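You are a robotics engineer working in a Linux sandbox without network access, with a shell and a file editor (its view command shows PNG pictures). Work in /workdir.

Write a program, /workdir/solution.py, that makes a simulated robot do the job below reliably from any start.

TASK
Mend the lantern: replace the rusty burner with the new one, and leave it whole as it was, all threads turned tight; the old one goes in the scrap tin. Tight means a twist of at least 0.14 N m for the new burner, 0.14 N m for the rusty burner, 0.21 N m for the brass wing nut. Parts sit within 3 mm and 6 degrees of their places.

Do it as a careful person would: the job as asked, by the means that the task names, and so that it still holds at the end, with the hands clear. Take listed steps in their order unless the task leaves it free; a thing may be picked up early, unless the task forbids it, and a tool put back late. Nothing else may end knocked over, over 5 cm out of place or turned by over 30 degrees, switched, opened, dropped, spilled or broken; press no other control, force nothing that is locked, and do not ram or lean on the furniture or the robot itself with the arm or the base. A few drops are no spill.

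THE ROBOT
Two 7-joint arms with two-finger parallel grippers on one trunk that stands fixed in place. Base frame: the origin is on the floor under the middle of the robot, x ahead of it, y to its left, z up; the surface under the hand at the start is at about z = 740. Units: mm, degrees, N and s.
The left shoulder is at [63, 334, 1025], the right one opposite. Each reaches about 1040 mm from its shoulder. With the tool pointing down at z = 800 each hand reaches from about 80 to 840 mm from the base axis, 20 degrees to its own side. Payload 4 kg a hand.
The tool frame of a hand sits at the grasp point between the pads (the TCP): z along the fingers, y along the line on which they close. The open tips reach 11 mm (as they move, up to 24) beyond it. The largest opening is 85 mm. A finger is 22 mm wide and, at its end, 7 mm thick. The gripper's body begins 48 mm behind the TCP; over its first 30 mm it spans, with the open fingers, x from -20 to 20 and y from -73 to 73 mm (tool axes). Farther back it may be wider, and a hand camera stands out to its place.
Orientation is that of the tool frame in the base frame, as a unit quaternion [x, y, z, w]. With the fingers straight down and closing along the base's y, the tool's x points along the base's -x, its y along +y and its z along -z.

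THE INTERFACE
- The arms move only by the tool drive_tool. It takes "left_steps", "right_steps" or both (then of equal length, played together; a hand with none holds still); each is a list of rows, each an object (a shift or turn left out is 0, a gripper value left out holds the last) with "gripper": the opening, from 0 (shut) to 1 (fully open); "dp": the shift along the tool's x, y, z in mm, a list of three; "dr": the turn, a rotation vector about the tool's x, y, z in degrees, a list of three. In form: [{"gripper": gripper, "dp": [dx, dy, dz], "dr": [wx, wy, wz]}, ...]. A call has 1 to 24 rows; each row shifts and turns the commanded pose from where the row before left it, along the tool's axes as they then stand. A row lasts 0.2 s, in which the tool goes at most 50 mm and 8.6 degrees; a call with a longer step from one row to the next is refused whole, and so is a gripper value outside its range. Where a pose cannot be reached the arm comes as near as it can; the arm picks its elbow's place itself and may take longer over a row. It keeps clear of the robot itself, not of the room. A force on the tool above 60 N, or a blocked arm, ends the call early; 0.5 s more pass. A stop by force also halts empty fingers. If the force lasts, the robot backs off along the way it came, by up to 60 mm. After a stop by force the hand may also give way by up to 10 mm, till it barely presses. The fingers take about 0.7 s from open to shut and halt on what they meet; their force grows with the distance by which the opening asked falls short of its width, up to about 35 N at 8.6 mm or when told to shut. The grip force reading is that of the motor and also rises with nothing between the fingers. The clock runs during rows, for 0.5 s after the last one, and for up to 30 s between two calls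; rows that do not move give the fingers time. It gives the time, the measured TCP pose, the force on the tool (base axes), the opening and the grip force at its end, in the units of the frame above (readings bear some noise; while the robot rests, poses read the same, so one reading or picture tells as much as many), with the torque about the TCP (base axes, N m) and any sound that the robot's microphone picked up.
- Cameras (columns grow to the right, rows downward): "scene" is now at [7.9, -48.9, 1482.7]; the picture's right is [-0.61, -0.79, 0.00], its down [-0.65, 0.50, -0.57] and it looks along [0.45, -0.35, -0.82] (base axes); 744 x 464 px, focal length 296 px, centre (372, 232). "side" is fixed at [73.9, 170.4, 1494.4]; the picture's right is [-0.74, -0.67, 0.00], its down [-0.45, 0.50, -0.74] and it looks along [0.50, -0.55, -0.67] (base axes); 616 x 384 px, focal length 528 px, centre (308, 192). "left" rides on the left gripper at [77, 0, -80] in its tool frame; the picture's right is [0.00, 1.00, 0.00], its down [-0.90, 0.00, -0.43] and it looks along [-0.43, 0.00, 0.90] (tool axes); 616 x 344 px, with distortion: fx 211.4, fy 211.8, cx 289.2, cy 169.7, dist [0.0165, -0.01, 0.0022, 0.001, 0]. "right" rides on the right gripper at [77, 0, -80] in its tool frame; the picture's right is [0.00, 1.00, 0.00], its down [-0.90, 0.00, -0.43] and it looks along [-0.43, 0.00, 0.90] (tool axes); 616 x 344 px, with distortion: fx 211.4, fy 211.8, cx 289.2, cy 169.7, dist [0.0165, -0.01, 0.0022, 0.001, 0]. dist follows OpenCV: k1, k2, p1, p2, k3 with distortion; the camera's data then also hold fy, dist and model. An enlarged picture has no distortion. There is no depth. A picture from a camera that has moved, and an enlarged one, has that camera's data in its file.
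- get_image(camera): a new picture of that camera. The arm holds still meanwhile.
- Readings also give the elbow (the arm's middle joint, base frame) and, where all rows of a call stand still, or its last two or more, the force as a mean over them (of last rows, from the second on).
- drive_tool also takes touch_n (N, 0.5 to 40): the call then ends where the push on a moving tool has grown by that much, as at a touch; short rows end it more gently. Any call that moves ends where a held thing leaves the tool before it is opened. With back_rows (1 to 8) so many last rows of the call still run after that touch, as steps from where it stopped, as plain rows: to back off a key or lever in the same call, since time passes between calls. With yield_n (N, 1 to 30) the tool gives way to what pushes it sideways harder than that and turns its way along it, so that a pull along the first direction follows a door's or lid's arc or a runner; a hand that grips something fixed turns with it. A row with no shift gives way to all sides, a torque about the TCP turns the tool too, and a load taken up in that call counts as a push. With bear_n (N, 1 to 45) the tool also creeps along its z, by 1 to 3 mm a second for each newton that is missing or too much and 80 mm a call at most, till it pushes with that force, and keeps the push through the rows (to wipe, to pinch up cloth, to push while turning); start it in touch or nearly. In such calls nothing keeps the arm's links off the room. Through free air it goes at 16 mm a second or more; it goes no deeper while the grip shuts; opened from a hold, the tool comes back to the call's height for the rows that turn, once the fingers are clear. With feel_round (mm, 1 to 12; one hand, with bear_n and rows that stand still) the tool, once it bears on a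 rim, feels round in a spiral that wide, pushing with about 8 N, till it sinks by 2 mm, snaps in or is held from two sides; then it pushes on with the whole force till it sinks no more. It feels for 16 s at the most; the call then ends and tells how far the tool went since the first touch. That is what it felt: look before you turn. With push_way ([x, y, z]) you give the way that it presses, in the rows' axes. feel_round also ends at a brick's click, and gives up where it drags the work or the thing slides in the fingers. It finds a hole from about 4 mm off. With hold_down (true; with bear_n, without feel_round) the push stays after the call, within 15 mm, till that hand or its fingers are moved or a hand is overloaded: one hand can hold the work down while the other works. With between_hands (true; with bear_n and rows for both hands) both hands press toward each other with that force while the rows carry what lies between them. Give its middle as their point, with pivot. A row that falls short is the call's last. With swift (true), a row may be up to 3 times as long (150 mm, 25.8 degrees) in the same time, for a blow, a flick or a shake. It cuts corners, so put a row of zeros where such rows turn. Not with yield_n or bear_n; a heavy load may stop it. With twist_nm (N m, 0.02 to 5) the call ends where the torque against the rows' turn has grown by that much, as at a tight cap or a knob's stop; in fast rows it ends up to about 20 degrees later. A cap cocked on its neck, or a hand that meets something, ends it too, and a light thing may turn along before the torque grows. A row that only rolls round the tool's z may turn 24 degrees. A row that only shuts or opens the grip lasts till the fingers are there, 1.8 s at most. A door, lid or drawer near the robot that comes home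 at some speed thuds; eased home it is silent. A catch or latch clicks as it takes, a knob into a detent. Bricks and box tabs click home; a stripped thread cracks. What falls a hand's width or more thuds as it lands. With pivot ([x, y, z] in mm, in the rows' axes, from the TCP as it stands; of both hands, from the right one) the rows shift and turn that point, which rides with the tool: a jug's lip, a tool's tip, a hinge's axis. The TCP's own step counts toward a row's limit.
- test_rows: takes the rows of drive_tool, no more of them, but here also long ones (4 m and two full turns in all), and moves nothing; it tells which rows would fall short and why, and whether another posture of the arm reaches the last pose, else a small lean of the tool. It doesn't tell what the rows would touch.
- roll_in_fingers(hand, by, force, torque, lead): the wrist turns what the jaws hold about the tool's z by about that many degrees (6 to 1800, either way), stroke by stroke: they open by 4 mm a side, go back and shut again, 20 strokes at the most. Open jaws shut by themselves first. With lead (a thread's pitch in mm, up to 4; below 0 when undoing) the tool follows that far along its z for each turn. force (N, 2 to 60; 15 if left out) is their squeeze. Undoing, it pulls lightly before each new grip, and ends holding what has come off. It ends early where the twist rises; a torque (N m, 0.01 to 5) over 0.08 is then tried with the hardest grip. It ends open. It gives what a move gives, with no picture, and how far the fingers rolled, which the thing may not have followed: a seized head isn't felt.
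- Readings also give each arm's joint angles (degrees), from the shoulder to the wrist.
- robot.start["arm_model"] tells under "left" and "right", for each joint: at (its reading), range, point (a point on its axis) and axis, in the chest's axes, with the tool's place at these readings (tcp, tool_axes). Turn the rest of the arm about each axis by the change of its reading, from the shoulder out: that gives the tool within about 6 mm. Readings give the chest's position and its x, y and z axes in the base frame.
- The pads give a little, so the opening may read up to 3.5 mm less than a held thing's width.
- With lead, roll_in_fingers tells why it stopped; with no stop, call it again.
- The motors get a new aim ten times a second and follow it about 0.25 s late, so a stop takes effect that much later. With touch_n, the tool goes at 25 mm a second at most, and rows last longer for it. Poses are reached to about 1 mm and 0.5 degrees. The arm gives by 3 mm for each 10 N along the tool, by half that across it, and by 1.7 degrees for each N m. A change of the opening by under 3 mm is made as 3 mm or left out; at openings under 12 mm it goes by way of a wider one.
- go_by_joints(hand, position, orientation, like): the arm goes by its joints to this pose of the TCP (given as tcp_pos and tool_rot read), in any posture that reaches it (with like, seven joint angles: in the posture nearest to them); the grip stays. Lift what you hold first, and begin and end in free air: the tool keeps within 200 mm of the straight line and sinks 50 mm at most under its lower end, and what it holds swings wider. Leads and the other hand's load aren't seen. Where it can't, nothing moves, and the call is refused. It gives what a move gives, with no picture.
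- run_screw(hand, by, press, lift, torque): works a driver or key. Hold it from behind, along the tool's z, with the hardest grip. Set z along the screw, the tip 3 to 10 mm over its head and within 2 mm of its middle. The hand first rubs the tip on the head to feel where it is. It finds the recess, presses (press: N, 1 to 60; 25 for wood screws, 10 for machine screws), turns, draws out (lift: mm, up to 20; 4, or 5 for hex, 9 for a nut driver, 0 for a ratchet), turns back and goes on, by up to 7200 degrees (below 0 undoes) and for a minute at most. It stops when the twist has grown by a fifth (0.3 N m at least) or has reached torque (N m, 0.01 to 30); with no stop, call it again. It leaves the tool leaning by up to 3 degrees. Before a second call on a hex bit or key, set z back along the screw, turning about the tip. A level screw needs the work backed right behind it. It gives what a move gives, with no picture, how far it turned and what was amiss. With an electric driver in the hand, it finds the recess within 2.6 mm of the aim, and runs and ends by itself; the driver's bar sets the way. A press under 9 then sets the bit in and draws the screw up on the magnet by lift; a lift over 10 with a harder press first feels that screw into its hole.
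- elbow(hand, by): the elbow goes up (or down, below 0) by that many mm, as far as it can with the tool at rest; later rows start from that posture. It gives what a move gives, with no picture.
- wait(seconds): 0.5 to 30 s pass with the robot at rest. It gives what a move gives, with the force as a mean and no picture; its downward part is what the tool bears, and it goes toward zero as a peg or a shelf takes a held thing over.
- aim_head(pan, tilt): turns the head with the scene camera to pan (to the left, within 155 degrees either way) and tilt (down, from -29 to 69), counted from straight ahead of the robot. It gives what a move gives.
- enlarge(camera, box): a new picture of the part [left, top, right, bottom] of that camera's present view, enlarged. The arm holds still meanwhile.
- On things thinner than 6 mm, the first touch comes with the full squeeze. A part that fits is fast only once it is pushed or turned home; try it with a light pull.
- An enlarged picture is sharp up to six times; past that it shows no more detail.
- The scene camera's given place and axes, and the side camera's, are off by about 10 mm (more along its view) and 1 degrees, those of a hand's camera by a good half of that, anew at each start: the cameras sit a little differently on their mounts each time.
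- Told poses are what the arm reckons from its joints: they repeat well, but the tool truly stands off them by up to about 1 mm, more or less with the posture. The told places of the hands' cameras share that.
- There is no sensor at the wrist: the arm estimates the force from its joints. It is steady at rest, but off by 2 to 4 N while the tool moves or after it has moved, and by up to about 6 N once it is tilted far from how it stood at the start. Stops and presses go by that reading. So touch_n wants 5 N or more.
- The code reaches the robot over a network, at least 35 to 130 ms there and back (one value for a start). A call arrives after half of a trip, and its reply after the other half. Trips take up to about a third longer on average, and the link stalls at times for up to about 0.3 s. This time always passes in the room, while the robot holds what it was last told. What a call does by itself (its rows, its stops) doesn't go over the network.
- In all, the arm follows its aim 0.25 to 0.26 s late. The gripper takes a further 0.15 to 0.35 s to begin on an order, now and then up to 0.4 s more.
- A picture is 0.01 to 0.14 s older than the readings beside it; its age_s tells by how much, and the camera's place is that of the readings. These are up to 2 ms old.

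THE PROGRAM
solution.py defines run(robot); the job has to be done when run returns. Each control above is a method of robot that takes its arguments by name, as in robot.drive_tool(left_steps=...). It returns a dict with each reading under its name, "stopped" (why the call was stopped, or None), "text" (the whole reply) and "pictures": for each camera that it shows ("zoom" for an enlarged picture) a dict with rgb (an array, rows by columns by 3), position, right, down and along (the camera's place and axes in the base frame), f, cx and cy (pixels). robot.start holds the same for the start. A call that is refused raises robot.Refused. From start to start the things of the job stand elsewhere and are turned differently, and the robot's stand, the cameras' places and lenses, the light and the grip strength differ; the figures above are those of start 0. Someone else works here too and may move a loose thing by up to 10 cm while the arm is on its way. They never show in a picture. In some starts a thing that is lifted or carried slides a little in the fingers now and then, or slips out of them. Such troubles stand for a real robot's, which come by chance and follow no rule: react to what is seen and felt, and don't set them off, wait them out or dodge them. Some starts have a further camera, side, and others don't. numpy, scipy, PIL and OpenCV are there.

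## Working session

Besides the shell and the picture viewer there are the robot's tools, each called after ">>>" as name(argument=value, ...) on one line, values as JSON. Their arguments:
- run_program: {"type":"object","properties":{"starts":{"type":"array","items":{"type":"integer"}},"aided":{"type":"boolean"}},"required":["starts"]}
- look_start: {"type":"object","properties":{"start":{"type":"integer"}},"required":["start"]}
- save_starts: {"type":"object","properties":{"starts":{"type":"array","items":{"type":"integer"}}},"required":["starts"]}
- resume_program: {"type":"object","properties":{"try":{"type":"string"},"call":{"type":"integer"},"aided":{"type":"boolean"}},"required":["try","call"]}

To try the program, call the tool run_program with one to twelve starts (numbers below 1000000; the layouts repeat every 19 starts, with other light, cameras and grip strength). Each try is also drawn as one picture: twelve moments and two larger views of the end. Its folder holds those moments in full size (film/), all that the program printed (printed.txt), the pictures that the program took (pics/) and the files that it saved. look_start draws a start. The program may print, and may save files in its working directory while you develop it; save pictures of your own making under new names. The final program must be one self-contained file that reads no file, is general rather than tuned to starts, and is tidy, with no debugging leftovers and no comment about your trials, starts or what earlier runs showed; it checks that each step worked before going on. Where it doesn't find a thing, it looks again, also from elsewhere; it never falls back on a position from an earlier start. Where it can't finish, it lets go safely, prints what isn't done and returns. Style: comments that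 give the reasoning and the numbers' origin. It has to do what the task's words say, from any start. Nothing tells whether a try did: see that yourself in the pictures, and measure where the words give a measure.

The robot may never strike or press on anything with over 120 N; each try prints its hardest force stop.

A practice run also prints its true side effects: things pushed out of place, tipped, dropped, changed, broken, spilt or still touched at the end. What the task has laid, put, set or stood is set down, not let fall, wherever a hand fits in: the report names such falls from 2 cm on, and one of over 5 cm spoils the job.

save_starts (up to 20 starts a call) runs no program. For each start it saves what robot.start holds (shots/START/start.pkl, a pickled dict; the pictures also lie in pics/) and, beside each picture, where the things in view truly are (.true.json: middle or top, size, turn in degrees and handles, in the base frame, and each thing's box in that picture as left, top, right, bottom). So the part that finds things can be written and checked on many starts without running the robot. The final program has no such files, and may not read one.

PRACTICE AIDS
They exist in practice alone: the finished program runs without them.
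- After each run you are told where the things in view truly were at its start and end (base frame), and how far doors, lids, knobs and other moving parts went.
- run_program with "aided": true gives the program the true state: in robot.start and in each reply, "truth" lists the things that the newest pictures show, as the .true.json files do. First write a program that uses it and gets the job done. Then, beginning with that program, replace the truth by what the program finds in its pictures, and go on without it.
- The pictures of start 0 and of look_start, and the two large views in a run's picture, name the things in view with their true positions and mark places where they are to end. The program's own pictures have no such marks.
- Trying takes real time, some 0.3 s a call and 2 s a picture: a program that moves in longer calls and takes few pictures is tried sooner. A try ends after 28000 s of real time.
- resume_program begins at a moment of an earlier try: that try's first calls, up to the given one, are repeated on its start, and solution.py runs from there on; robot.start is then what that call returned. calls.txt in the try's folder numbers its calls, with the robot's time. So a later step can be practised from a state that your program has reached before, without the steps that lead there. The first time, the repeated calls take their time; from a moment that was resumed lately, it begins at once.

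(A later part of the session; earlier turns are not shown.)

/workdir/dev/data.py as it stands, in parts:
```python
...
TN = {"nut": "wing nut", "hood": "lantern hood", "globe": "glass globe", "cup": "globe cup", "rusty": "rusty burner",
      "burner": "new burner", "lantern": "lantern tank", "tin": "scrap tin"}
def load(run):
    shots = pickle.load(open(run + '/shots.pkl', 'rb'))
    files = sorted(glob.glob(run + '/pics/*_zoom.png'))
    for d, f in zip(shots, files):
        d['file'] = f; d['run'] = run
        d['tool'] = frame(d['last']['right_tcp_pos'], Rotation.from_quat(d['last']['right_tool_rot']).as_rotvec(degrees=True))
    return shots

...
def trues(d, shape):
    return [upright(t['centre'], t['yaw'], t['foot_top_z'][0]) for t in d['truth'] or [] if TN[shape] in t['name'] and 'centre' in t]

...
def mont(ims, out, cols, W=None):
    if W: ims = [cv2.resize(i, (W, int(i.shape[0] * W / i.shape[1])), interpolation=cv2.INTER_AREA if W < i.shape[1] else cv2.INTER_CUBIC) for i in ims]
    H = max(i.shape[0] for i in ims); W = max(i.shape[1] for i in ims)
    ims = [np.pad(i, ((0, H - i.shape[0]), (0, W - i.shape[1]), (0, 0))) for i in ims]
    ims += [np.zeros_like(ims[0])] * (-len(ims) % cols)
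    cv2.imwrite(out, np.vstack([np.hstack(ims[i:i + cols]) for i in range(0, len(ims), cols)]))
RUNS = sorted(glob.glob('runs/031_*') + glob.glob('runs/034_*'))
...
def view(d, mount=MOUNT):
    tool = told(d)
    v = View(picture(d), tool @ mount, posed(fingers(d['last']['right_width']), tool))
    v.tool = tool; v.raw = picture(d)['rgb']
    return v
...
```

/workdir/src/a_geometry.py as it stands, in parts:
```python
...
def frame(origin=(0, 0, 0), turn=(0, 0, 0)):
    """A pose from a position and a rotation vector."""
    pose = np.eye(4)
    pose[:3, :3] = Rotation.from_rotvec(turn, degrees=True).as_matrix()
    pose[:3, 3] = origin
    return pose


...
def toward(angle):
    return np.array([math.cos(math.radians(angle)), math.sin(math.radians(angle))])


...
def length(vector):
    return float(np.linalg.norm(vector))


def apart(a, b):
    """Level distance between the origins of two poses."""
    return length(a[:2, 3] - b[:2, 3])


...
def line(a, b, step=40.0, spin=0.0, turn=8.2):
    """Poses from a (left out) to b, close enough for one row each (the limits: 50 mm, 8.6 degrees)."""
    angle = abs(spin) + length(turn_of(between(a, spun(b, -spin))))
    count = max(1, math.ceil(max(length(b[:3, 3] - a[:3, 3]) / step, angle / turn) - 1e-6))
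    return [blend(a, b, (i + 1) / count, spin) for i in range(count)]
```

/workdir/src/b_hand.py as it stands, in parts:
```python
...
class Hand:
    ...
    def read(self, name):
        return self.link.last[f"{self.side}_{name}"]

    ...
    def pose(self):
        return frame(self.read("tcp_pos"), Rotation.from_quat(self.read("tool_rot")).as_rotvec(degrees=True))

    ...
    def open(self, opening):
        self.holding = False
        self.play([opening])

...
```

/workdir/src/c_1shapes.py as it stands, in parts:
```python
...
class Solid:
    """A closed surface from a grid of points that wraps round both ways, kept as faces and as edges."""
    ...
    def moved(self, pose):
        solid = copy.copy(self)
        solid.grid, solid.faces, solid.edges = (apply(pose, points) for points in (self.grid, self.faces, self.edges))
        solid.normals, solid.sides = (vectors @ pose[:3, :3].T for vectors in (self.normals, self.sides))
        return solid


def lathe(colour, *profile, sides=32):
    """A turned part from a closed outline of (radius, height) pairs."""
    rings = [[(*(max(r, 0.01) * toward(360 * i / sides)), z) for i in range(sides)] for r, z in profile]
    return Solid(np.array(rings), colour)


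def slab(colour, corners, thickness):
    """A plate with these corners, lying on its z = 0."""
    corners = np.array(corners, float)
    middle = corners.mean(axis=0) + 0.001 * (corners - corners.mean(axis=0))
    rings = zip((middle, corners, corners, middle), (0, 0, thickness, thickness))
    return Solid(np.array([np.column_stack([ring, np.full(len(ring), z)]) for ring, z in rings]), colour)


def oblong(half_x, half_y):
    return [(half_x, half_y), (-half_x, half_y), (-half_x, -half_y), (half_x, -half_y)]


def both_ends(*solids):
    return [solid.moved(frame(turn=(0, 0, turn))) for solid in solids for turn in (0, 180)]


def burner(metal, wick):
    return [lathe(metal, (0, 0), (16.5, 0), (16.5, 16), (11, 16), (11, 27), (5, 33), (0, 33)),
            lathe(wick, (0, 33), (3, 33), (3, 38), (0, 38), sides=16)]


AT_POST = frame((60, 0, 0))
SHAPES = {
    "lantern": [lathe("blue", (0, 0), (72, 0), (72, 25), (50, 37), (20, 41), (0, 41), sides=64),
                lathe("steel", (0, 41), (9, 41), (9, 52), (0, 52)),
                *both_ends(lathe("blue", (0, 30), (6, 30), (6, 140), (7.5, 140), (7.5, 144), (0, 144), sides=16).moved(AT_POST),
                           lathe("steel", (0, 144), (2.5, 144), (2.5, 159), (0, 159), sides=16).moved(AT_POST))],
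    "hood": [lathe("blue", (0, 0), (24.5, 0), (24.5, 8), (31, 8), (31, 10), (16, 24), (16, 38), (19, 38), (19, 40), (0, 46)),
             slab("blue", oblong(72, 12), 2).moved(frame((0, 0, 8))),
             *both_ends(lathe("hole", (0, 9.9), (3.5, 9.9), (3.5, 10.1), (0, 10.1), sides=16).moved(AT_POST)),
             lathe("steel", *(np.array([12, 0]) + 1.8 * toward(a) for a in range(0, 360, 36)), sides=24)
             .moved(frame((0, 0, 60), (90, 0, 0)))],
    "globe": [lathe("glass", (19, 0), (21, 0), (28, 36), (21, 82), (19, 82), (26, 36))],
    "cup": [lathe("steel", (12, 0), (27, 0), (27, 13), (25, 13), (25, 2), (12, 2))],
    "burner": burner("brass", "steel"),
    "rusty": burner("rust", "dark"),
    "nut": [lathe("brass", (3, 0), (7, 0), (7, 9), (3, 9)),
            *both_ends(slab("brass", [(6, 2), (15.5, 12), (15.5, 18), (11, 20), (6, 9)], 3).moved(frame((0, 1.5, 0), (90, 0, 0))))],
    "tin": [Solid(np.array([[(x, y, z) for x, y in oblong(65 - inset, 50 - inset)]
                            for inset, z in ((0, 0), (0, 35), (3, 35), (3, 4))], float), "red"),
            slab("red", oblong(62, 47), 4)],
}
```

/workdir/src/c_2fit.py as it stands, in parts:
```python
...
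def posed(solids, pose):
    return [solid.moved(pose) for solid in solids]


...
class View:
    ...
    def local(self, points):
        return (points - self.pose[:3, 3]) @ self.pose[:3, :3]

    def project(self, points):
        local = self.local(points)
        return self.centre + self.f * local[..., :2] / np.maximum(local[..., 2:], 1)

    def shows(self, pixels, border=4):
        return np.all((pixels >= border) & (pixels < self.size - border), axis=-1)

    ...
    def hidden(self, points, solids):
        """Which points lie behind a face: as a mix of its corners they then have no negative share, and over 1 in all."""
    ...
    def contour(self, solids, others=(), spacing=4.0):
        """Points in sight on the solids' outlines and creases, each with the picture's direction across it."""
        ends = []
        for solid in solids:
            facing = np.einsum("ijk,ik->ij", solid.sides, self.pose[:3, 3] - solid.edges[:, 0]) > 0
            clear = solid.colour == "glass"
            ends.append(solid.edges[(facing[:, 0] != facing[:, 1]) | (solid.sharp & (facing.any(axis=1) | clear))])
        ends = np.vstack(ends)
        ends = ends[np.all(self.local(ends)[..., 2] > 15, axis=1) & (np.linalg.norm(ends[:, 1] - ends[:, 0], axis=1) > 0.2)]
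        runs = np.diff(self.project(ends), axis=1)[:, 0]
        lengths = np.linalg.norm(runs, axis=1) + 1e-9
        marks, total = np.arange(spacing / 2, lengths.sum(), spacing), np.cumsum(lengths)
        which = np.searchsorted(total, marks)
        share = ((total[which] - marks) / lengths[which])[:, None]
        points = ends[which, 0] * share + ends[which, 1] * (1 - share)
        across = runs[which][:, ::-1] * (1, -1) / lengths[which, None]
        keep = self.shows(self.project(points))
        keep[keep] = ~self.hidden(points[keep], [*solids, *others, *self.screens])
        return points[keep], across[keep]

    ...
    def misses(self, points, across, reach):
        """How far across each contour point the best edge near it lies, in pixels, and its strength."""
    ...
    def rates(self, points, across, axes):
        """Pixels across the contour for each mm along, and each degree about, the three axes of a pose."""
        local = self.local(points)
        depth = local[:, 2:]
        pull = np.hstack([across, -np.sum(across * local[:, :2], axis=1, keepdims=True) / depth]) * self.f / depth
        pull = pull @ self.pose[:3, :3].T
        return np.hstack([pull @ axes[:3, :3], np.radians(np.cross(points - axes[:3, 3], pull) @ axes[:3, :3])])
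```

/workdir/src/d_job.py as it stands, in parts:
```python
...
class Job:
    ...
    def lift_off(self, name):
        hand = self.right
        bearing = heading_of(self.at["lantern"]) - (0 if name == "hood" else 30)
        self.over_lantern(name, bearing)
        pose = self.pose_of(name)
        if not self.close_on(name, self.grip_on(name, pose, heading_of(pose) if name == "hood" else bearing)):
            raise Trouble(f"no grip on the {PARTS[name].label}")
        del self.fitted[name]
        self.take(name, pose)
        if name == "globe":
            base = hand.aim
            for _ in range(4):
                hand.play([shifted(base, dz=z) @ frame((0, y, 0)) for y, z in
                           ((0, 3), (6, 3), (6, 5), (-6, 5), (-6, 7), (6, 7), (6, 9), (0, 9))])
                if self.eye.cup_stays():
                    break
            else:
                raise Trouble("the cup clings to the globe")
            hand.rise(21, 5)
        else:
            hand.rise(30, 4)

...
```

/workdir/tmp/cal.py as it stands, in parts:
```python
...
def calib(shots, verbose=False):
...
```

View /workdir/tmp/o.png

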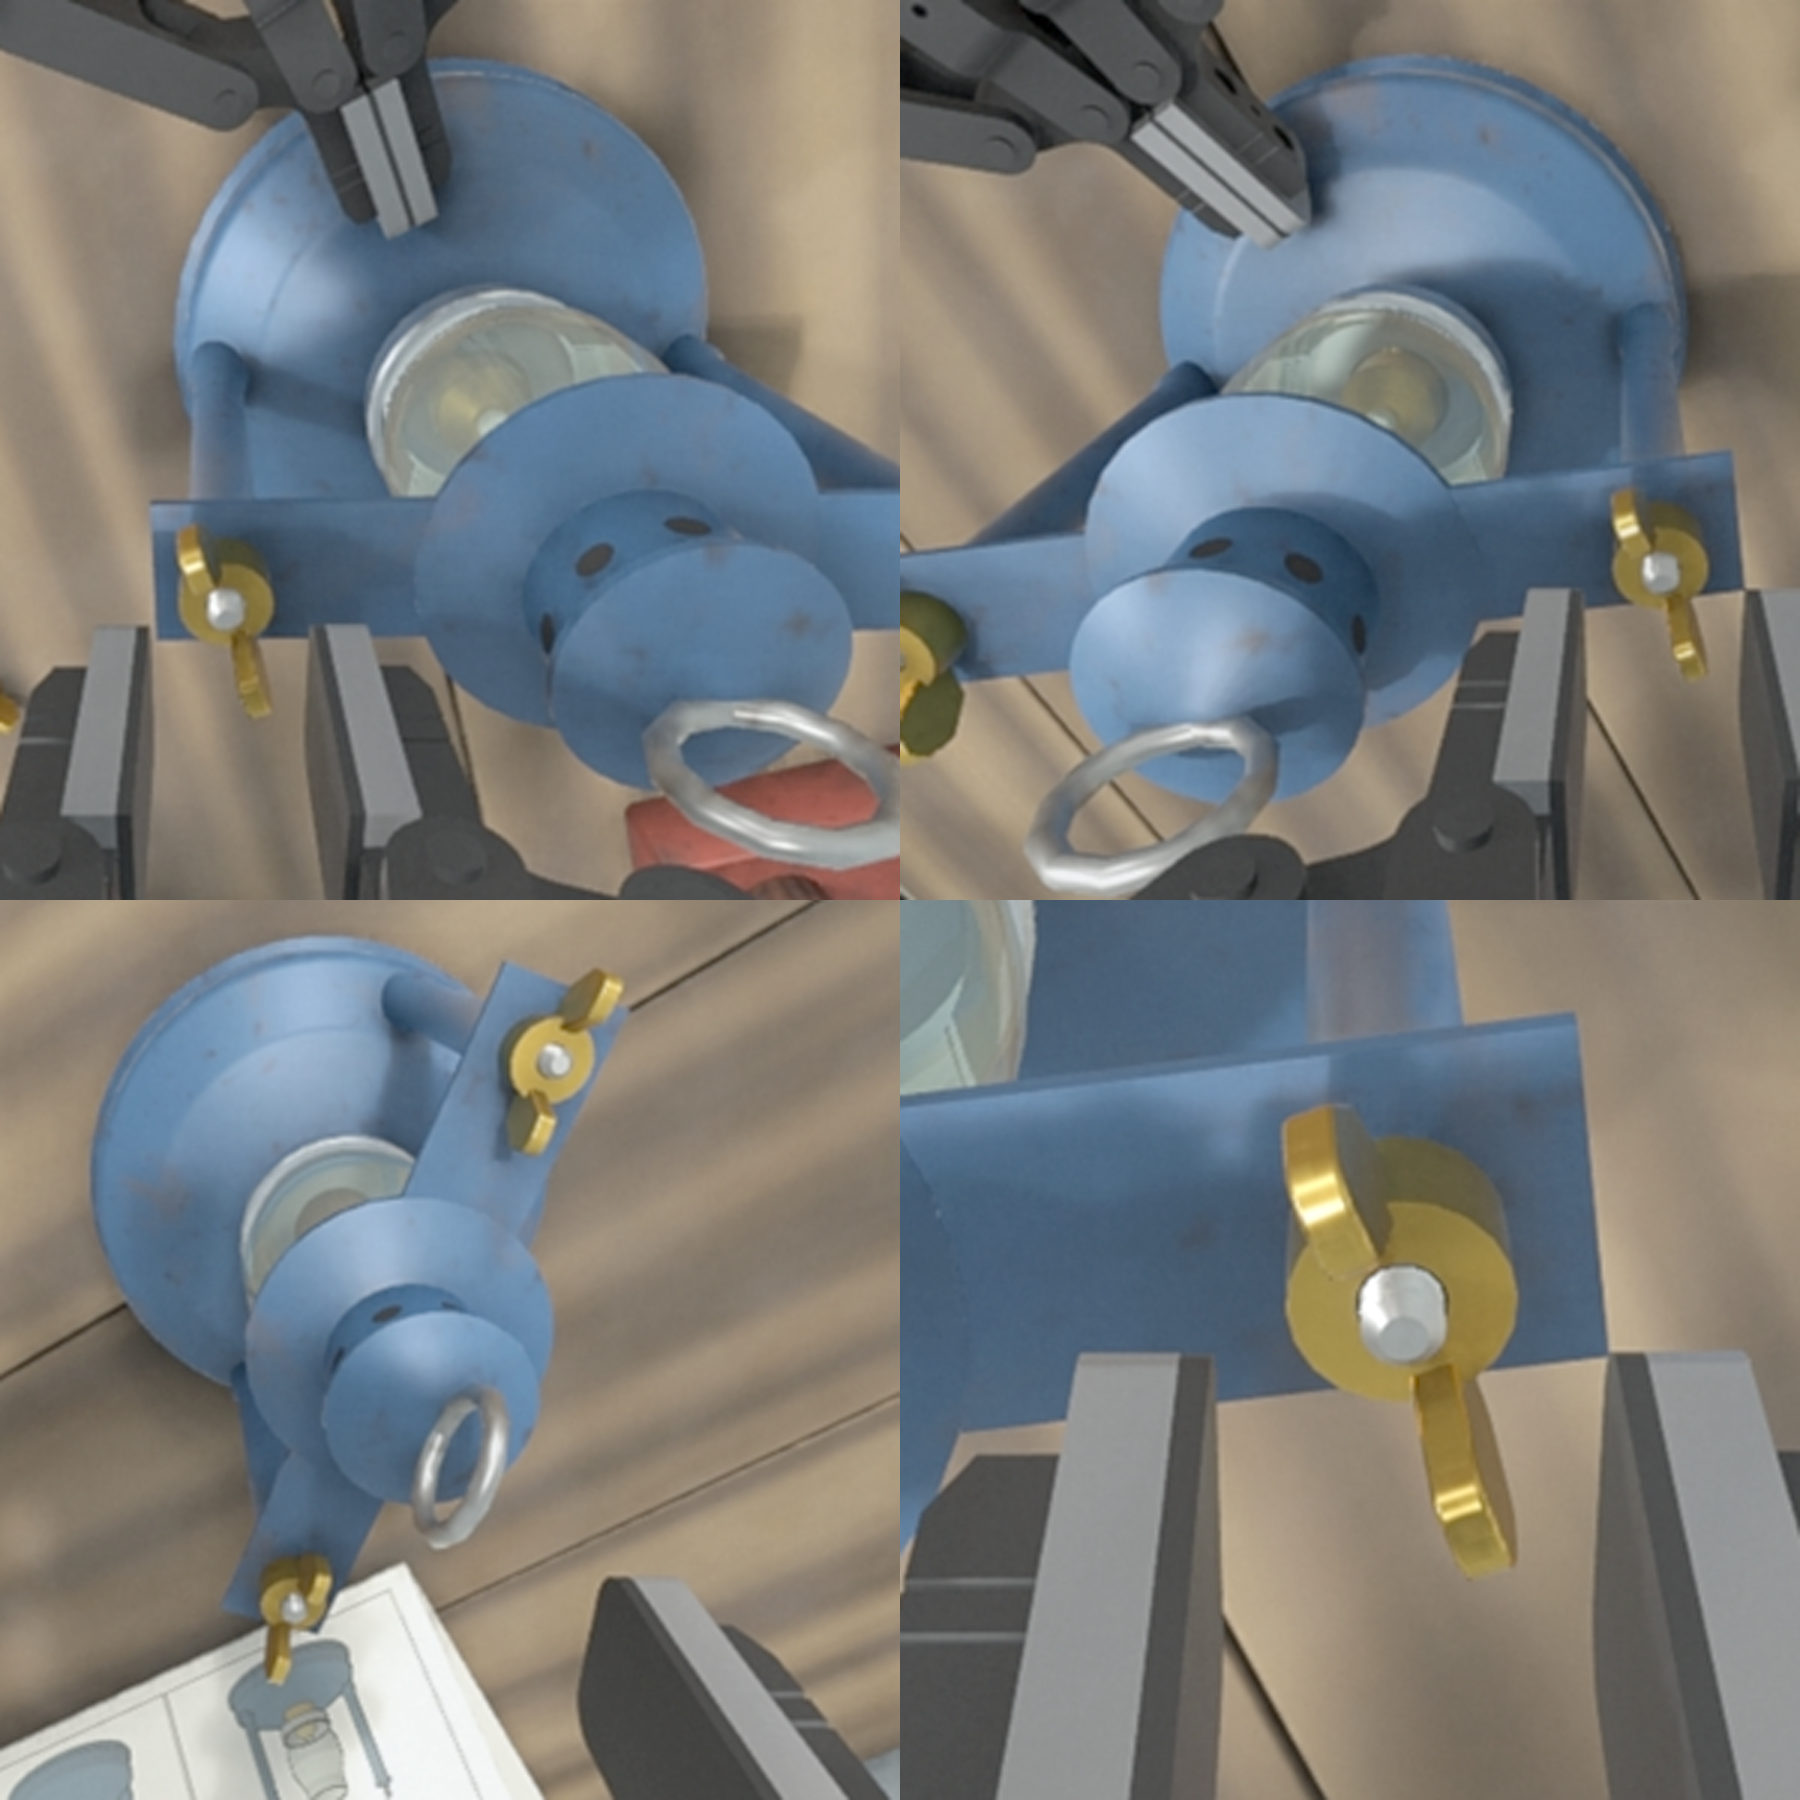

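```bash
cd /workdir; cat > tmp/dims.py <<'EOF'
import sys; sys.path.insert(0,'dev'); sys.path.insert(0,'tmp')
from data import *
from cal import calib
import json
np.set_printoptions(precision=2,suppress=True,linewidth=200)
P=dict(t_r0=72,t_z0=5,t_r1=69,t_z1=26,t_r2=50,t_z2=37,p_r=6,c_r=7.5,c_z0=141,c_z1=144,s_r=2.4,s_z=157,s_r2=1.5,s_z2=159,
 h_r=31,h_z0=8,h_z1=10,h_cr=16,h_cz=24,h_kr=19,h_kz0=38,h_kz1=40,h_top=46,h_bx=72,h_by=12,h_bz=10,h_hole=3.2,h_rr=12,h_rt=1.8,h_rz=60,
 g_r0=21,g_r1=26,g_r2=28,g_r3=26,g_top=21,g_in=19,g_h=82,
 u_r0=25,u_r=27,u_z=11.5,u_r2=26.3,u_h=13,u_in=25,u_f=2,u_hole=12,u_fr=24.5,
 b_r=16.5,b_z=15,b_r2=11,b_z2=16.5,b_z3=27,b_r4=5,b_z4=33,b_w=3,b_h=38,
 n_r=7,n_h=9,n_hole=2.7,n_t=3,n_x0=6.5,n_z0=3,n_x1=14,n_z1=9,n_x2=15.5,n_z2=15,n_x3=13,n_z3=19.5,n_x4=9,n_z4=18.5,n_x5=5.5,n_z5=9)
if os.path.exists('tmp/dims.json'): P.update({k:v for k,v in json.load(open('tmp/dims.json')).items() if k in P})
def build(P,shape):
    p=type('p',(),P)
    if shape=='lantern': return [lathe("blue",(0,0),(p.t_r0,0),(p.t_r0,p.t_z0),(p.t_r1,p.t_z0),(p.t_r1,p.t_z1),(p.t_r2,p.t_z2),(20,41),(0,41),sides=64),
        *both_ends(lathe("blue",(0,30),(p.p_r,30),(p.p_r,p.c_z0),(p.c_r,p.c_z0),(p.c_r,p.c_z1),(0,p.c_z1),sides=24).moved(AT_POST),
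                   lathe("steel",(0,144),(p.s_r,144),(p.s_r,p.s_z),(p.s_r2,p.s_z2),(0,p.s_z2),sides=16).moved(AT_POST))]
    if shape=='hood': return [lathe("blue",(0,0),(24.5,0),(24.5,p.h_z0),(p.h_r,p.h_z0),(p.h_r,p.h_z1),(p.h_cr,p.h_cz),(p.h_cr,p.h_kz0),(p.h_kr,p.h_kz0),(p.h_kr,p.h_kz1),(0,p.h_top)),
        slab("blue",oblong(p.h_bx,p.h_by),p.h_bz-8).moved(frame((0,0,8))),
        *both_ends(lathe("hole",(0,p.h_bz-0.1),(p.h_hole,p.h_bz-0.1),(p.h_hole,p.h_bz+0.05),(0,p.h_bz+0.05),sides=16).moved(AT_POST)),
        lathe("steel",*(np.array([p.h_rr,0])+p.h_rt*toward(a) for a in range(0,360,36)),sides=24).moved(frame((0,0,p.h_rz),(90,0,0)))]
    if shape=='globe': return [lathe("glass",(p.g_r0-2,0),(p.g_r0,0),(p.g_r1,16),(p.g_r2,36),(p.g_r3,56),(p.g_top,p.g_h),(p.g_in,p.g_h),(p.g_r3-2,56),(p.g_r2-2,36),(p.g_r1-2,16))]
    if shape=='cup': return [lathe("steel",(p.u_hole,0),(p.u_r0,0),(p.u_r,p.u_z),(p.u_r2,p.u_h),(p.u_in,p.u_h),(p.u_fr,p.u_f),(p.u_hole,p.u_f))]
    if shape in('burner','rusty'): return [lathe("brass",(0,0),(p.b_r,0),(p.b_r,p.b_z),(p.b_r2,p.b_z2),(p.b_r2,p.b_z3),(p.b_r4,p.b_z4),(0,p.b_z4)),lathe("steel",(0,33),(p.b_w,33),(p.b_w,p.b_h),(0,p.b_h),sides=16)]
    if shape=='nut': return [lathe("brass",(p.n_hole,0),(p.n_r,0),(p.n_r,p.n_h),(p.n_hole,p.n_h)),
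        *both_ends(slab("brass",[(P['n_x%d'%i],P['n_z%d'%i]) for i in range(6)],p.n_t).moved(frame((0,p.n_t/2,0),(90,0,0))))]
PRE=dict(lantern='tpcs',hood='h',globe='g',cup='u',burner='b',rusty='b',nut='n')
def contour(v,solids,others,spacing=4.0):
    E=np.vstack([s.edges for s in solids]); sel=[]
    for s in solids:
        facing=np.einsum("ijk,ik->ij",s.sides,v.pose[:3,3]-s.edges[:,0])>0
        sel.append((facing[:,0]!=facing[:,1])|(s.sharp&(facing.any(1)|(s.colour=='glass'))))
    idx=np.flatnonzero(np.concatenate(sel)); ends=E[idx]
    ok=np.all(v.local(ends)[...,2]>15,1)&(np.linalg.norm(ends[:,1]-ends[:,0],axis=1)>0.2); idx=idx[ok]; ends=ends[ok]
    if not len(idx): return None
    runs=np.diff(v.project(ends),axis=1)[:,0]; L=np.linalg.norm(runs,axis=1)+1e-9
    marks,total=np.arange(spacing/2,L.sum(),spacing),np.cumsum(L); w=np.searchsorted(total,marks)
    sh=((total[w]-marks)/L[w])[:,None]; pts=ends[w,0]*sh+ends[w,1]*(1-sh); ac=runs[w][:,::-1]*(1,-1)/L[w,None]
    k=v.shows(v.project(pts))
    if k.sum()<15: return None
    k[k]=~v.hidden(pts[k],[*solids,*others,*v.screens])
    if k.sum()<15: return None
    return pts[k],ac[k],idx[w][k],sh[k]
items=[]; mounts={}
for r in RUNS[1::1]:
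    if r.endswith('031_start6'): continue
    s=load(r); mounts[r]=calib(s)[0]
    for d in s:
        if 'survey/survey' in d['where'] or 'in_hand' in d['where'] or 'cup_stays' in d['where']: continue
        objs=[(sh,p) for sh in PRE for p in trues(d,sh)]
        tilt={sh:max([t['tilt'] for t in d['truth'] if TN[sh] in t['name']],default=0) for sh in PRE}
        items.append(dict(d=d,objs=[dict(shape=sh,true=p,pose=p.copy(),off=np.zeros(4),ok=tilt[sh]<1) for sh,p in objs]))
print(len(items),'shots')
names=list(P); runs=list(mounts); tot={r:np.zeros(6) for r in runs}
P0=dict(P)
for it,reach in enumerate(eval(sys.argv[1])):
    S={sh:build(P,sh) for sh in PRE}; E={sh:np.vstack([s.edges for s in S[sh]]) for sh in PRE}
    dE={sh:{k:(np.vstack([s.edges for s in build({**P,k:P[k]+0.01},sh)])-E[sh])/0.01 for k in names if k[0] in PRE[sh]} for sh in PRE}
    N=len(names)+6*len(runs); H=np.zeros((N,N)); g=np.zeros(N); back=[]; res={sh:[] for sh in PRE}
    for itx in items:
        d=itx['d']; v=view(d,mounts[d['run']]); ri=len(names)+6*runs.index(d['run'])
        allS=[posed(S[o['shape']],o['pose']) for o in itx['objs']]
        for j,o in enumerate(itx['objs']):
            if not o['ok'] or v.f/length(o['pose'][:3,3]-v.pose[:3,3])<1.3: continue
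            onl=o['pose'][2,3]>760
            if o['shape'] in('globe','cup') and onl and any(x['shape']=='hood' and x['pose'][2,3]>800 for x in itx['objs']): continue
            if o['shape'] in('cup','rusty','burner') and onl and any(x['shape']=='globe' and x['pose'][2,3]>780 for x in itx['objs']): continue
            if o['shape']=='rusty': continue
            near=[s for k,ss in enumerate(allS) if k!=j and apart(itx['objs'][k]['pose'],o['pose'])<130 for s in ss]
            c=contour(v,allS[j],near)
            if c is None: continue
            p,a,idx,sh=c; m,st=v.misses(p,a,reach); R=v.rates(p,a,o['pose'])
            B=R[:,[0,1,2,5]]
            cols=[names.index(k) for k in dE[o['shape']]]
            A=np.column_stack([np.sum(R[:,:3]*(D[idx,0]*sh+D[idx,1]*(1-sh)),1) for D in dE[o['shape']].values()]+[-v.rates(p,a,v.pose)])
            cols+=list(range(ri,ri+6))
            pri=np.array([1/.6,1/.6,1/.4,1/(0.5 if o['shape']!='nut' else 1)])**2*4
            y=np.zeros(4)
            for k in range(4):
                w=st**2/(1+((m-B@y)/(0.3*reach+0.2))**2)**2 if k else st**2
                y=np.linalg.solve((B.T*w)@B+np.diag(pri),(B.T*w)@m-pri*o['off'])
            Hb=np.linalg.inv((B.T*w)@B+np.diag(pri)); C=(A.T*w)@B; gb=(B.T*w)@m-pri*o['off']
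            H[np.ix_(cols,cols)]+=(A.T*w)@A-C@Hb@C.T; g[cols]+=(A.T*w)@m-C@Hb@gb
            back.append((o,Hb,C,gb,cols)); res[o['shape']].append(np.median(abs(m-B@y)))
    pr=np.r_[np.full(len(names),30.),np.tile([.3,.3,.3,16,16,16],len(runs))]
    x=np.linalg.solve(H+np.diag(pr),g)
    for i,k in enumerate(names): P[k]+=float(np.clip(x[i],-1,1))
    for i,r in enumerate(runs): y=x[len(names)+6*i:][:6]; mounts[r]=mounts[r]@frame(y[:3],y[3:]); tot[r]+=y
    for o,Hb,C,gb,cols in back:
        y=Hb@(gb-C.T@x[cols]); o['pose']=o['pose']@frame(y[:3],(0,0,y[3])); o['off']+=y
    print(it,reach,{k:(len(v),round(float(np.mean(v)),2)) for k,v in res.items() if v},flush=True)
sd=np.sqrt(np.diag(np.linalg.inv(H+np.diag(pr))))*2
print(' '.join('%s=%.2f%s'%(k,P[k],'?' if sd[i]>0.2 else '') for i,k in enumerate(names)))
for sh in PRE:
    o=np.array([b[0]['off'] for b in back if b[0]['shape']==sh])
    if len(o): print(sh,o.mean(0),o.std(0))
for r in runs: print(r,tot[r])
json.dump(P,open('tmp/dims.json','w')); pickle.dump(mounts,open('tmp/mounts.pkl','wb'))
EOF
time python tmp/dims.py "(5,4,3,3,2,2)"
```

```text
318 shots
0 5 {'lantern': (81, 1.1), 'hood': (151, 0.42), 'globe': (43, 1.65), 'cup': (43, 1.05), 'burner': (50, 1.16), 'nut': (200, 0.54)}
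1 4 {'lantern': (81, 0.66), 'hood': (151, 0.35), 'globe': (43, 1.22), 'cup': (43, 0.55), 'burner': (51, 0.71), 'nut': (201, 0.43)}
2 3 {'lantern': (81, 0.5), 'hood': (151, 0.32), 'globe': (43, 0.73), 'cup': (43, 0.5), 'burner': (51, 0.55), 'nut': (201, 0.42)}
3 3 {'lantern': (81, 0.44), 'hood': (151, 0.31), 'globe': (43, 0.55), 'cup': (43, 0.5), 'burner': (51, 0.43), 'nut': (201, 0.42)}
4 2 {'lantern': (81, 0.41), 'hood': (151, 0.3), 'globe': (43, 0.53), 'cup': (43, 0.5), 'burner': (51, 0.4), 'nut': (201, 0.44)}
5 2 {'lantern': (81, 0.4), 'hood': (151, 0.3), 'globe': (43, 0.52), 'cup': (43, 0.51), 'burner': (51, 0.39), 'nut': (201, 0.45)}
t_r0=71.97 t_z0=5.17 t_r1=68.49 t_z1=24.39 t_r2=50.00? t_z2=37.00? p_r=5.88 c_r=7.48 c_z0=139.96 c_z1=143.70 s_r=2.57 s_z=157.04 s_r2=1.55 s_z2=158.92 h_r=31.13 h_z0=8.06 h_z1=9.72 h_cr=15.62 h_cz=24.88? h_kr=19.11 h_kz0=39.65 h_kz1=39.65 h_top=46.00? h_bx=72.18 h_by=12.05 h_bz=9.64 h_hole=2.92 h_rr=11.70 h_rt=2.04 h_rz=59.16 g_r0=21.12 g_r1=25.85 g_r2=28.28 g_r3=26.25 g_top=20.52 g_in=18.22 g_h=81.88 u_r0=24.06 u_r=27.26 u_z=10.05 u_r2=26.65 u_h=12.32 u_in=24.64 u_f=1.34 u_hole=12.00 u_fr=24.72 b_r=17.11 b_z=14.11 b_r2=10.89 b_z2=15.36 b_z3=25.35 b_r4=5.02 b_z4=33.66 b_w=3.51 b_h=37.01 n_r=7.07 n_h=8.73 n_hole=2.68 n_t=3.13 n_x0=7.59? n_z0=1.66? n_x1=14.14 n_z1=8.95? n_x2=15.13 n_z2=14.33? n_x3=13.21 n_z3=19.34 n_x4=8.61 n_z4=18.66 n_x5=5.45 n_z5=9.03?
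lantern [-0.04 -0.09  0.01  0.03] [0.28 0.31 0.12 0.21]
hood [-0.05 -0.01 -0.    0.05] [0.31 0.31 0.07 0.19]
globe [ 0.01 -0.   -0.02  0.  ] [0.28 0.29 0.1  0.  ]
cup [-0.12 -0.07  0.03 -0.  ] [0.28 0.33 0.13 0.01]
burner [-0.03  0.09 -0.02 -0.  ] [0.29 0.27 0.05 0.  ]
nut [ 0.01 -0.01  0.   -0.01] [0.22 0.28 0.05 0.14]
runs/031_start10 [-0.91 -0.61 -0.43 -0.16  0.21 -0.31]
runs/031_start12 [-0.55  0.49  0.36  0.24  0.19 -0.19]
runs/031_start13 [ 0.31 -0.02 -0.4  -0.15  0.12  0.18]
runs/031_start4 [-0.09 -0.54 -0.09 -0.05  0.16 -0.39]
runs/034_start1 [ 0.05 -0.66 -0.12 -0.22  0.03 -0.01]
runs/034_start11 [ 0.7  -0.67 -0.21 -0.06 -0.15 -0.18]
runs/034_start17 [ 0.16  0.17  0.34  0.16 -0.11 -0.1 ]
runs/034_start21 [ 0.61 -0.46 -0.29 -0.11 -0.13 -0.1 ]
runs/034_start3 [-0.59 -0.48 -0.46 -0.11  0.12 -0.25]
runs/034_start6 [ 0.    0.48  0.38  0.21 -0.03  0.17]
real	1m48.825s
user	3m15.852s
sys	0m0.806s
```

```bash
cd /workdir; python - <<'EOF'
s=open('src/c_1shapes.py').read()
i=s.index('def burner(metal')
s=s[:i]+'''def burner(metal, wick):
    return [lathe(metal, (0, 0), (17.1, 0), (17.1, 14.1), (10.9, 15.4), (10.9, 25.4), (5, 33.7), (0, 33.7)),
            lathe(wick, (0, 33), (3.5, 33), (3.5, 37), (0, 37), sides=16)]


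# The outlines were measured in close pictures of the parts, to about 0.2 mm.
AT_POST = frame((60, 0, 0))
POST = lathe("blue", (0, 28), (5.9, 28), (5.9, 140), (7.5, 140), (7.5, 143.7), (0, 143.7), sides=24)
STUD = lathe("steel", (0, 143), (2.55, 143), (2.55, 157), (1.55, 159), (0, 159), sides=16)
HOLE = lathe("hole", (0, 9.5), (2.95, 9.5), (2.95, 9.7), (0, 9.7), sides=16)
RING = lathe("steel", *((11.7, 0) + 2.05 * toward(a) for a in range(0, 360, 36)), sides=24)
WING = slab("brass", [(7, 2), (14.1, 9), (15.1, 14.3), (13.2, 19.3), (8.6, 18.7), (5.5, 9)], 3.1)
SHAPES = {
    "lantern": [lathe("blue", (0, 0), (72, 0), (72, 5.2), (68.5, 5.2), (68.5, 24.4), (50, 37), (20, 41), (0, 41), sides=64),
                lathe("steel", (0, 41), (9, 41), (9, 52), (0, 52)),
                *both_ends(POST.moved(AT_POST), STUD.moved(AT_POST))],
    "hood": [lathe("blue", (0, 0), (24.5, 0), (24.5, 8), (31.1, 8), (31.1, 9.7), (15.6, 24.9), (15.6, 39.6), (19.1, 39.6), (0, 46)),
             slab("blue", oblong(72.2, 12.05), 1.6).moved(frame((0, 0, 8))),
             *both_ends(HOLE.moved(AT_POST)), RING.moved(frame((0, 0, 59.2), (90, 0, 0)))],
    "globe": [lathe("glass", (19.1, 0), (21.1, 0), (25.9, 16), (28.3, 36), (26.3, 56), (20.5, 81.9), (18.2, 81.9),
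                    (24.3, 56), (26.3, 36), (23.9, 16))],
    "cup": [lathe("steel", (12, 0), (24.1, 0), (27.3, 10), (26.7, 12.3), (24.6, 12.3), (24.7, 1.3), (12, 1.3))],
    "burner": burner("brass", "steel"),
    "rusty": burner("rust", "dark"),
    "nut": [lathe("brass", (2.7, 0), (7.05, 0), (7.05, 8.7), (2.7, 8.7)),
            *both_ends(WING.moved(frame((0, 1.55, 0), (90, 0, 0))))],
    "tin": [Solid(np.array([[(x, y, z) for x, y in oblong(65 - inset, 50 - inset)]
                            for inset, z in ((0, 0), (0, 35), (3, 35), (3, 4))], float), "red"),
            slab("red", oblong(62, 47), 4)],
}
'''
open('src/c_1shapes.py','w').write(s)
EOF
cat > tmp/col.py <<'EOF'
import sys; sys.path.insert(0,'dev'); sys.path.insert(0,'tmp')
from data import *
np.set_printoptions(precision=2,suppress=True,linewidth=200)
mounts=pickle.load(open('tmp/mounts.pkl','rb'))
def sil(v,solids):
    m=np.zeros(v.rgb.shape[:2],np.uint8)
    for s in solids:
        p=s.grid.reshape(-1,3)
        if v.local(p)[:,2].min()<15: continue
        for tri in v.project(s.faces): cv2.fillConvexPoly(m,np.int32(tri*4),1,cv2.LINE_8,2)
    return m
rng=np.random.default_rng(0)
D={}
for r in mounts:
    s=load(r); W=[]
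    for d in s:
        v=view(d,mounts[r]); L=np.log(v.rgb+6); ch=np.dstack([L[...,0]-L[...,1],L[...,2]-L[...,1],v.rgb.mean(2)])
        scr=cv2.dilate(sil(v,v.screens),np.ones((9,9),np.uint8))
        if 'survey/survey' in d['where']:
            g=np.array([(x,y,740) for x in range(320,720,6) for y in range(-650,150,6)]); px=v.project(g); k=v.shows(px); px=px[k].astype(int); px=px[scr[px[:,1],px[:,0]]==0]
            W.append(ch[px[:,1],px[:,0]])
            g=np.array([(x,y,740) for x in range(60,170,6) for y in range(-650,150,6)]); px=v.project(g); k=v.shows(px); px=px[k].astype(int); px=px[scr[px[:,1],px[:,0]]==0]
            D.setdefault(('off',r),[]).append(ch[px[:,1],px[:,0]])
        for sh in TN:
            for p in trues(d,sh):
                if p[2,3]>750 and sh not in('nut','hood') and not (sh=='rusty' and d['name']=='rusty'): continue
                if sh=='tin' and 'survey' not in d['where']: continue
                if sh=='lantern' and 'survey/survey' not in d['where']: continue
                m=cv2.erode(sil(v,posed(SHAPES[sh][:1],p)),np.ones((3,3),np.uint8))&(1-scr)
                c=ch[m>0]
                if len(c)>20: D.setdefault((sh,r),[]).append(c[rng.integers(0,len(c),300)])
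    D['wood',r]=W
    print(r,'wood',np.median(np.vstack(W),0),[np.median(w,0)[2].round() for w in W])
im=np.full((900,1300,3),255,np.uint8)
cols=dict(wood=(0,90,160),off=(200,200,200),nut=(0,200,255),burner=(0,160,200),hood=(255,0,0),lantern=(200,100,0),globe=(0,200,0),cup=(0,0,0),rusty=(200,0,200),tin=(0,0,255))
for sh in ['off','nut','burner','hood','lantern','cup','tin','rusty','wood','globe']:
    A=np.vstack([np.vstack(D[sh,r])-np.median(np.vstack(D['wood',r]),0)*(1,1,0) for r in mounts if (sh,r) in D])
    print(sh,np.percentile(A,[2,10,50,90,98],axis=0).T.round(2).tolist())
    for a in A[rng.integers(0,len(A),2500)]: cv2.circle(im,(int(650+a[0]*600),int(350-a[1]*400)),1,cols[sh],-1)
for u in np.arange(-1,1.01,.2): cv2.line(im,(int(650+u*600),0),(int(650+u*600),900),(220,220,220)); cv2.putText(im,'%.1f'%u,(int(650+u*600),890),0,.5,(0,0,0)); cv2.line(im,(0,int(350-u*400)),(1300,int(350-u*400)),(220,220,220)); cv2.putText(im,'%.1f'%u,(0,int(350-u*400)),0,.5,(0,0,0))
cv2.imwrite('tmp/o.png',im)
EOF
time python tmp/col.py
```

```text
runs/031_start10 wood [  0.18  -0.23 110.99] [np.float32(119.0), np.float32(113.0), np.float32(105.0), np.float32(109.0)]
runs/031_start12 wood [ 0.16 -0.21 95.78] [np.float32(102.0), np.float32(100.0), np.float32(85.0), np.float32(98.0)]
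runs/031_start13 wood [  0.18  -0.22 106.04] [np.float32(107.0), np.float32(105.0), np.float32(105.0), np.float32(107.0)]
runs/031_start4 wood [ 0.16 -0.22 87.1 ] [np.float32(86.0), np.float32(83.0), np.float32(92.0), np.float32(88.0)]
runs/034_start1 wood [  0.16  -0.22 102.62] [np.float32(100.0), np.float32(112.0), np.float32(92.0), np.float32(109.0)]
runs/034_start11 wood [ 0.13 -0.18 90.18] [np.float32(93.0), np.float32(84.0), np.float32(93.0), np.float32(90.0)]
runs/034_start17 wood [ 0.17 -0.22 96.12] [np.float32(100.0), np.float32(89.0), np.float32(105.0), np.float32(91.0)]
runs/034_start21 wood [  0.18  -0.31 102.46] [np.float32(109.0), np.float32(114.0), np.float32(98.0), np.float32(93.0)]
runs/034_start3 wood [  0.13  -0.19 110.26] [np.float32(106.0), np.float32(113.0), np.float32(114.0), np.float32(108.0)]
runs/034_start6 wood [  0.17  -0.25 100.84] [np.float32(96.0), np.float32(97.0), np.float32(103.0), np.float32(109.0)]
off [[-0.19, -0.19, -0.16, -0.14, -0.08], [0.04, 0.17, 0.2, 0.22, 0.24], [25.65, 47.42, 101.14, 136.33, 150.49]]
nut [[-0.41, -0.2, 0.01, 0.15, 0.24], [-1.02, -0.72, -0.35, 0.21, 0.44], [32.24, 44.1, 92.96, 164.33, 225.23]]
burner [[-0.17, -0.03, 0.09, 0.21, 0.24], [-1.3, -0.99, -0.65, -0.19, 0.11], [33.67, 43.16, 82.8, 138.27, 184.27]]
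hood [[-0.61, -0.53, -0.47, -0.3, -0.15], [0.17, 0.36, 0.46, 0.49, 0.52], [38.52, 50.96, 79.17, 126.96, 154.96]]
lantern [[-0.54, -0.51, -0.43, -0.26, -0.16], [0.13, 0.26, 0.44, 0.48, 0.5], [51.18, 63.36, 96.58, 133.33, 154.75]]
cup [[-0.27, -0.26, -0.2, -0.15, -0.07], [0.05, 0.12, 0.21, 0.23, 0.24], [53.17, 70.48, 133.52, 179.62, 238.08]]
tin [[0.04, 0.28, 0.47, 0.58, 0.61], [-0.01, 0.01, 0.04, 0.08, 0.1], [29.94, 42.11, 62.58, 84.97, 102.16]]
rusty [[-0.18, 0.02, 0.21, 0.28, 0.32], [-0.1, -0.06, 0.01, 0.13, 0.23], [22.71, 28.74, 45.81, 78.9, 104.09]]
wood [[-0.47, -0.03, 0.0, 0.02, 0.47], [-0.07, -0.04, 0.0, 0.06, 0.46], [50.68, 68.89, 99.82, 129.73, 146.85]]
globe [[-0.25, -0.23, -0.16, -0.11, -0.07], [-0.01, 0.02, 0.07, 0.11, 0.13], [69.82, 79.13, 97.66, 115.15, 128.54]]
real	0m22.261s
user	0m21.364s
sys	0m1.002s
```

View /workdir/tmp/o.png

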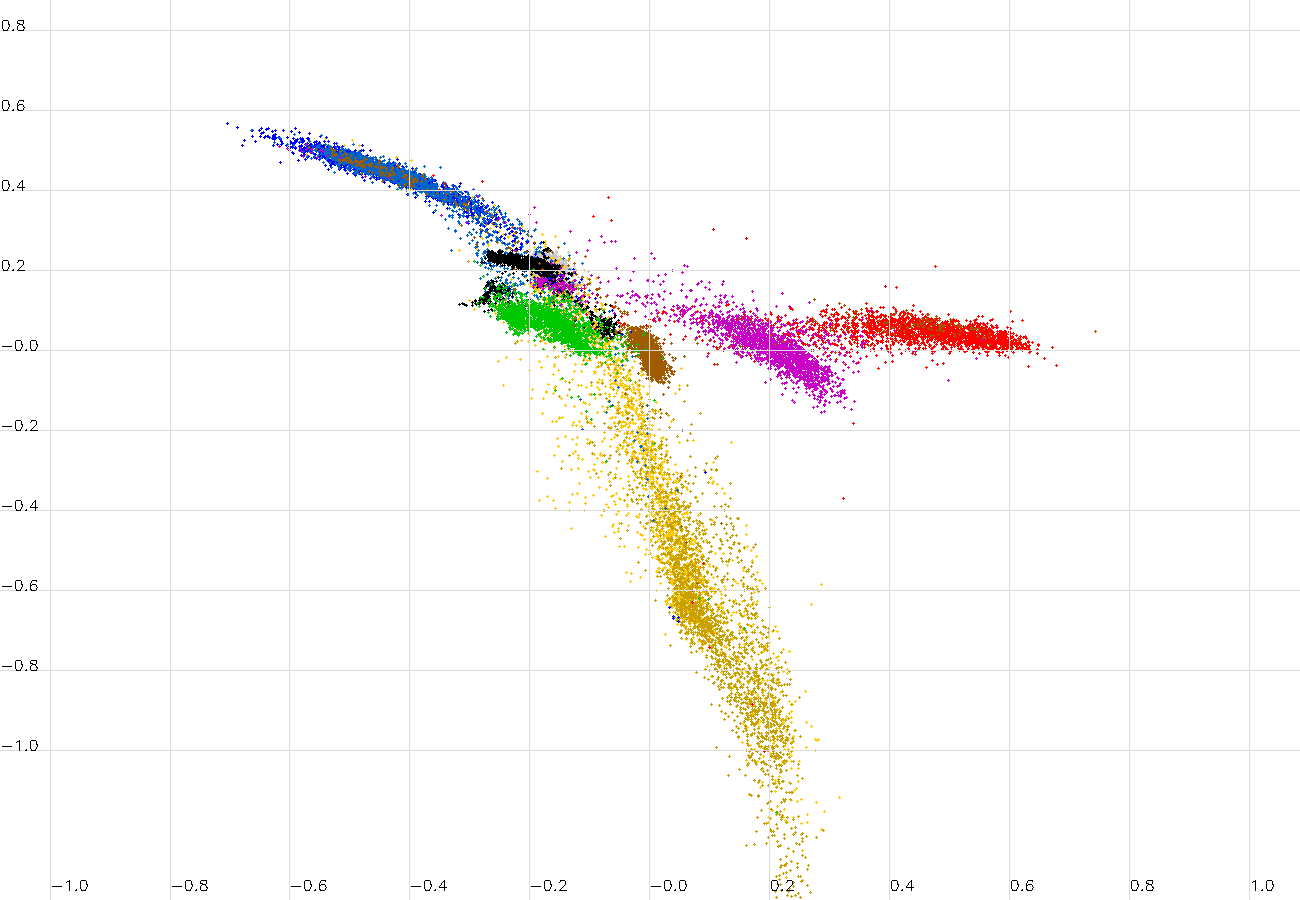

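```bash
cd /workdir; cat > tmp/cls.py <<'EOF'
import sys; sys.path.insert(0,'dev'); sys.path.insert(0,'tmp')
from data import *
TINTS={"wood":(0,0),"blue":(-.45,.45),"steel":(-.19,.21),"glass":(-.17,.06),"brass":(.05,-.45),"rust":(.2,0),"red":(.45,.04)}
COL=np.array([(60,110,160),(255,80,0),(150,150,150),(0,220,0),(0,230,255),(200,0,200),(0,0,255)],np.uint8)
ims=[]
for r in ['runs/034_start1','runs/034_start11','runs/034_start21','runs/034_start6']:
    s=load(r); vs=[view(d) for d in s[:4]]
    def ch(v): L=np.log(v.rgb+6); return np.dstack([L[...,0]-L[...,1],L[...,2]-L[...,1]])
    g=np.array([(x,y,740) for x in range(320,720,6) for y in range(-650,150,6)])
    W=[]
    for v in vs:
        px=v.project(g); px=px[v.shows(px)].astype(int); W.append(ch(v)[px[:,1],px[:,0]])
    w=np.median(np.vstack(W),0)
    X,Y=np.meshgrid(np.arange(1000,100,-5),np.arange(500,-900,-5),indexing='ij'); G=np.dstack([X,Y,X*0+740]).reshape(-1,3)
    votes=np.zeros(len(G))
    for i,v in enumerate(vs):
        c=np.linalg.norm((ch(v)-w)[:,:,None]-np.array(list(TINTS.values())),axis=3)
        lab=c.argmin(2); wood=(c[...,0]<0.085)
        px=v.project(G); k=v.shows(px)&(v.local(G)[:,2]>50); p=px[k].round().astype(int); votes[k]+=wood[p[:,1],p[:,0]]
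        if i in(1,2): im=COL[lab]; im[(lab==0)&~wood]=(0,0,0); ims+=[v.raw[...,::-1],im]
    ims.append(cv2.resize(cv2.applyColorMap((votes.reshape(X.shape)*63).astype(np.uint8),cv2.COLORMAP_VIRIDIS),(616,346),interpolation=cv2.INTER_NEAREST))
mont(ims,'tmp/o.png',5,400)
EOF
python tmp/cls.py
```

```text
(no output)
```

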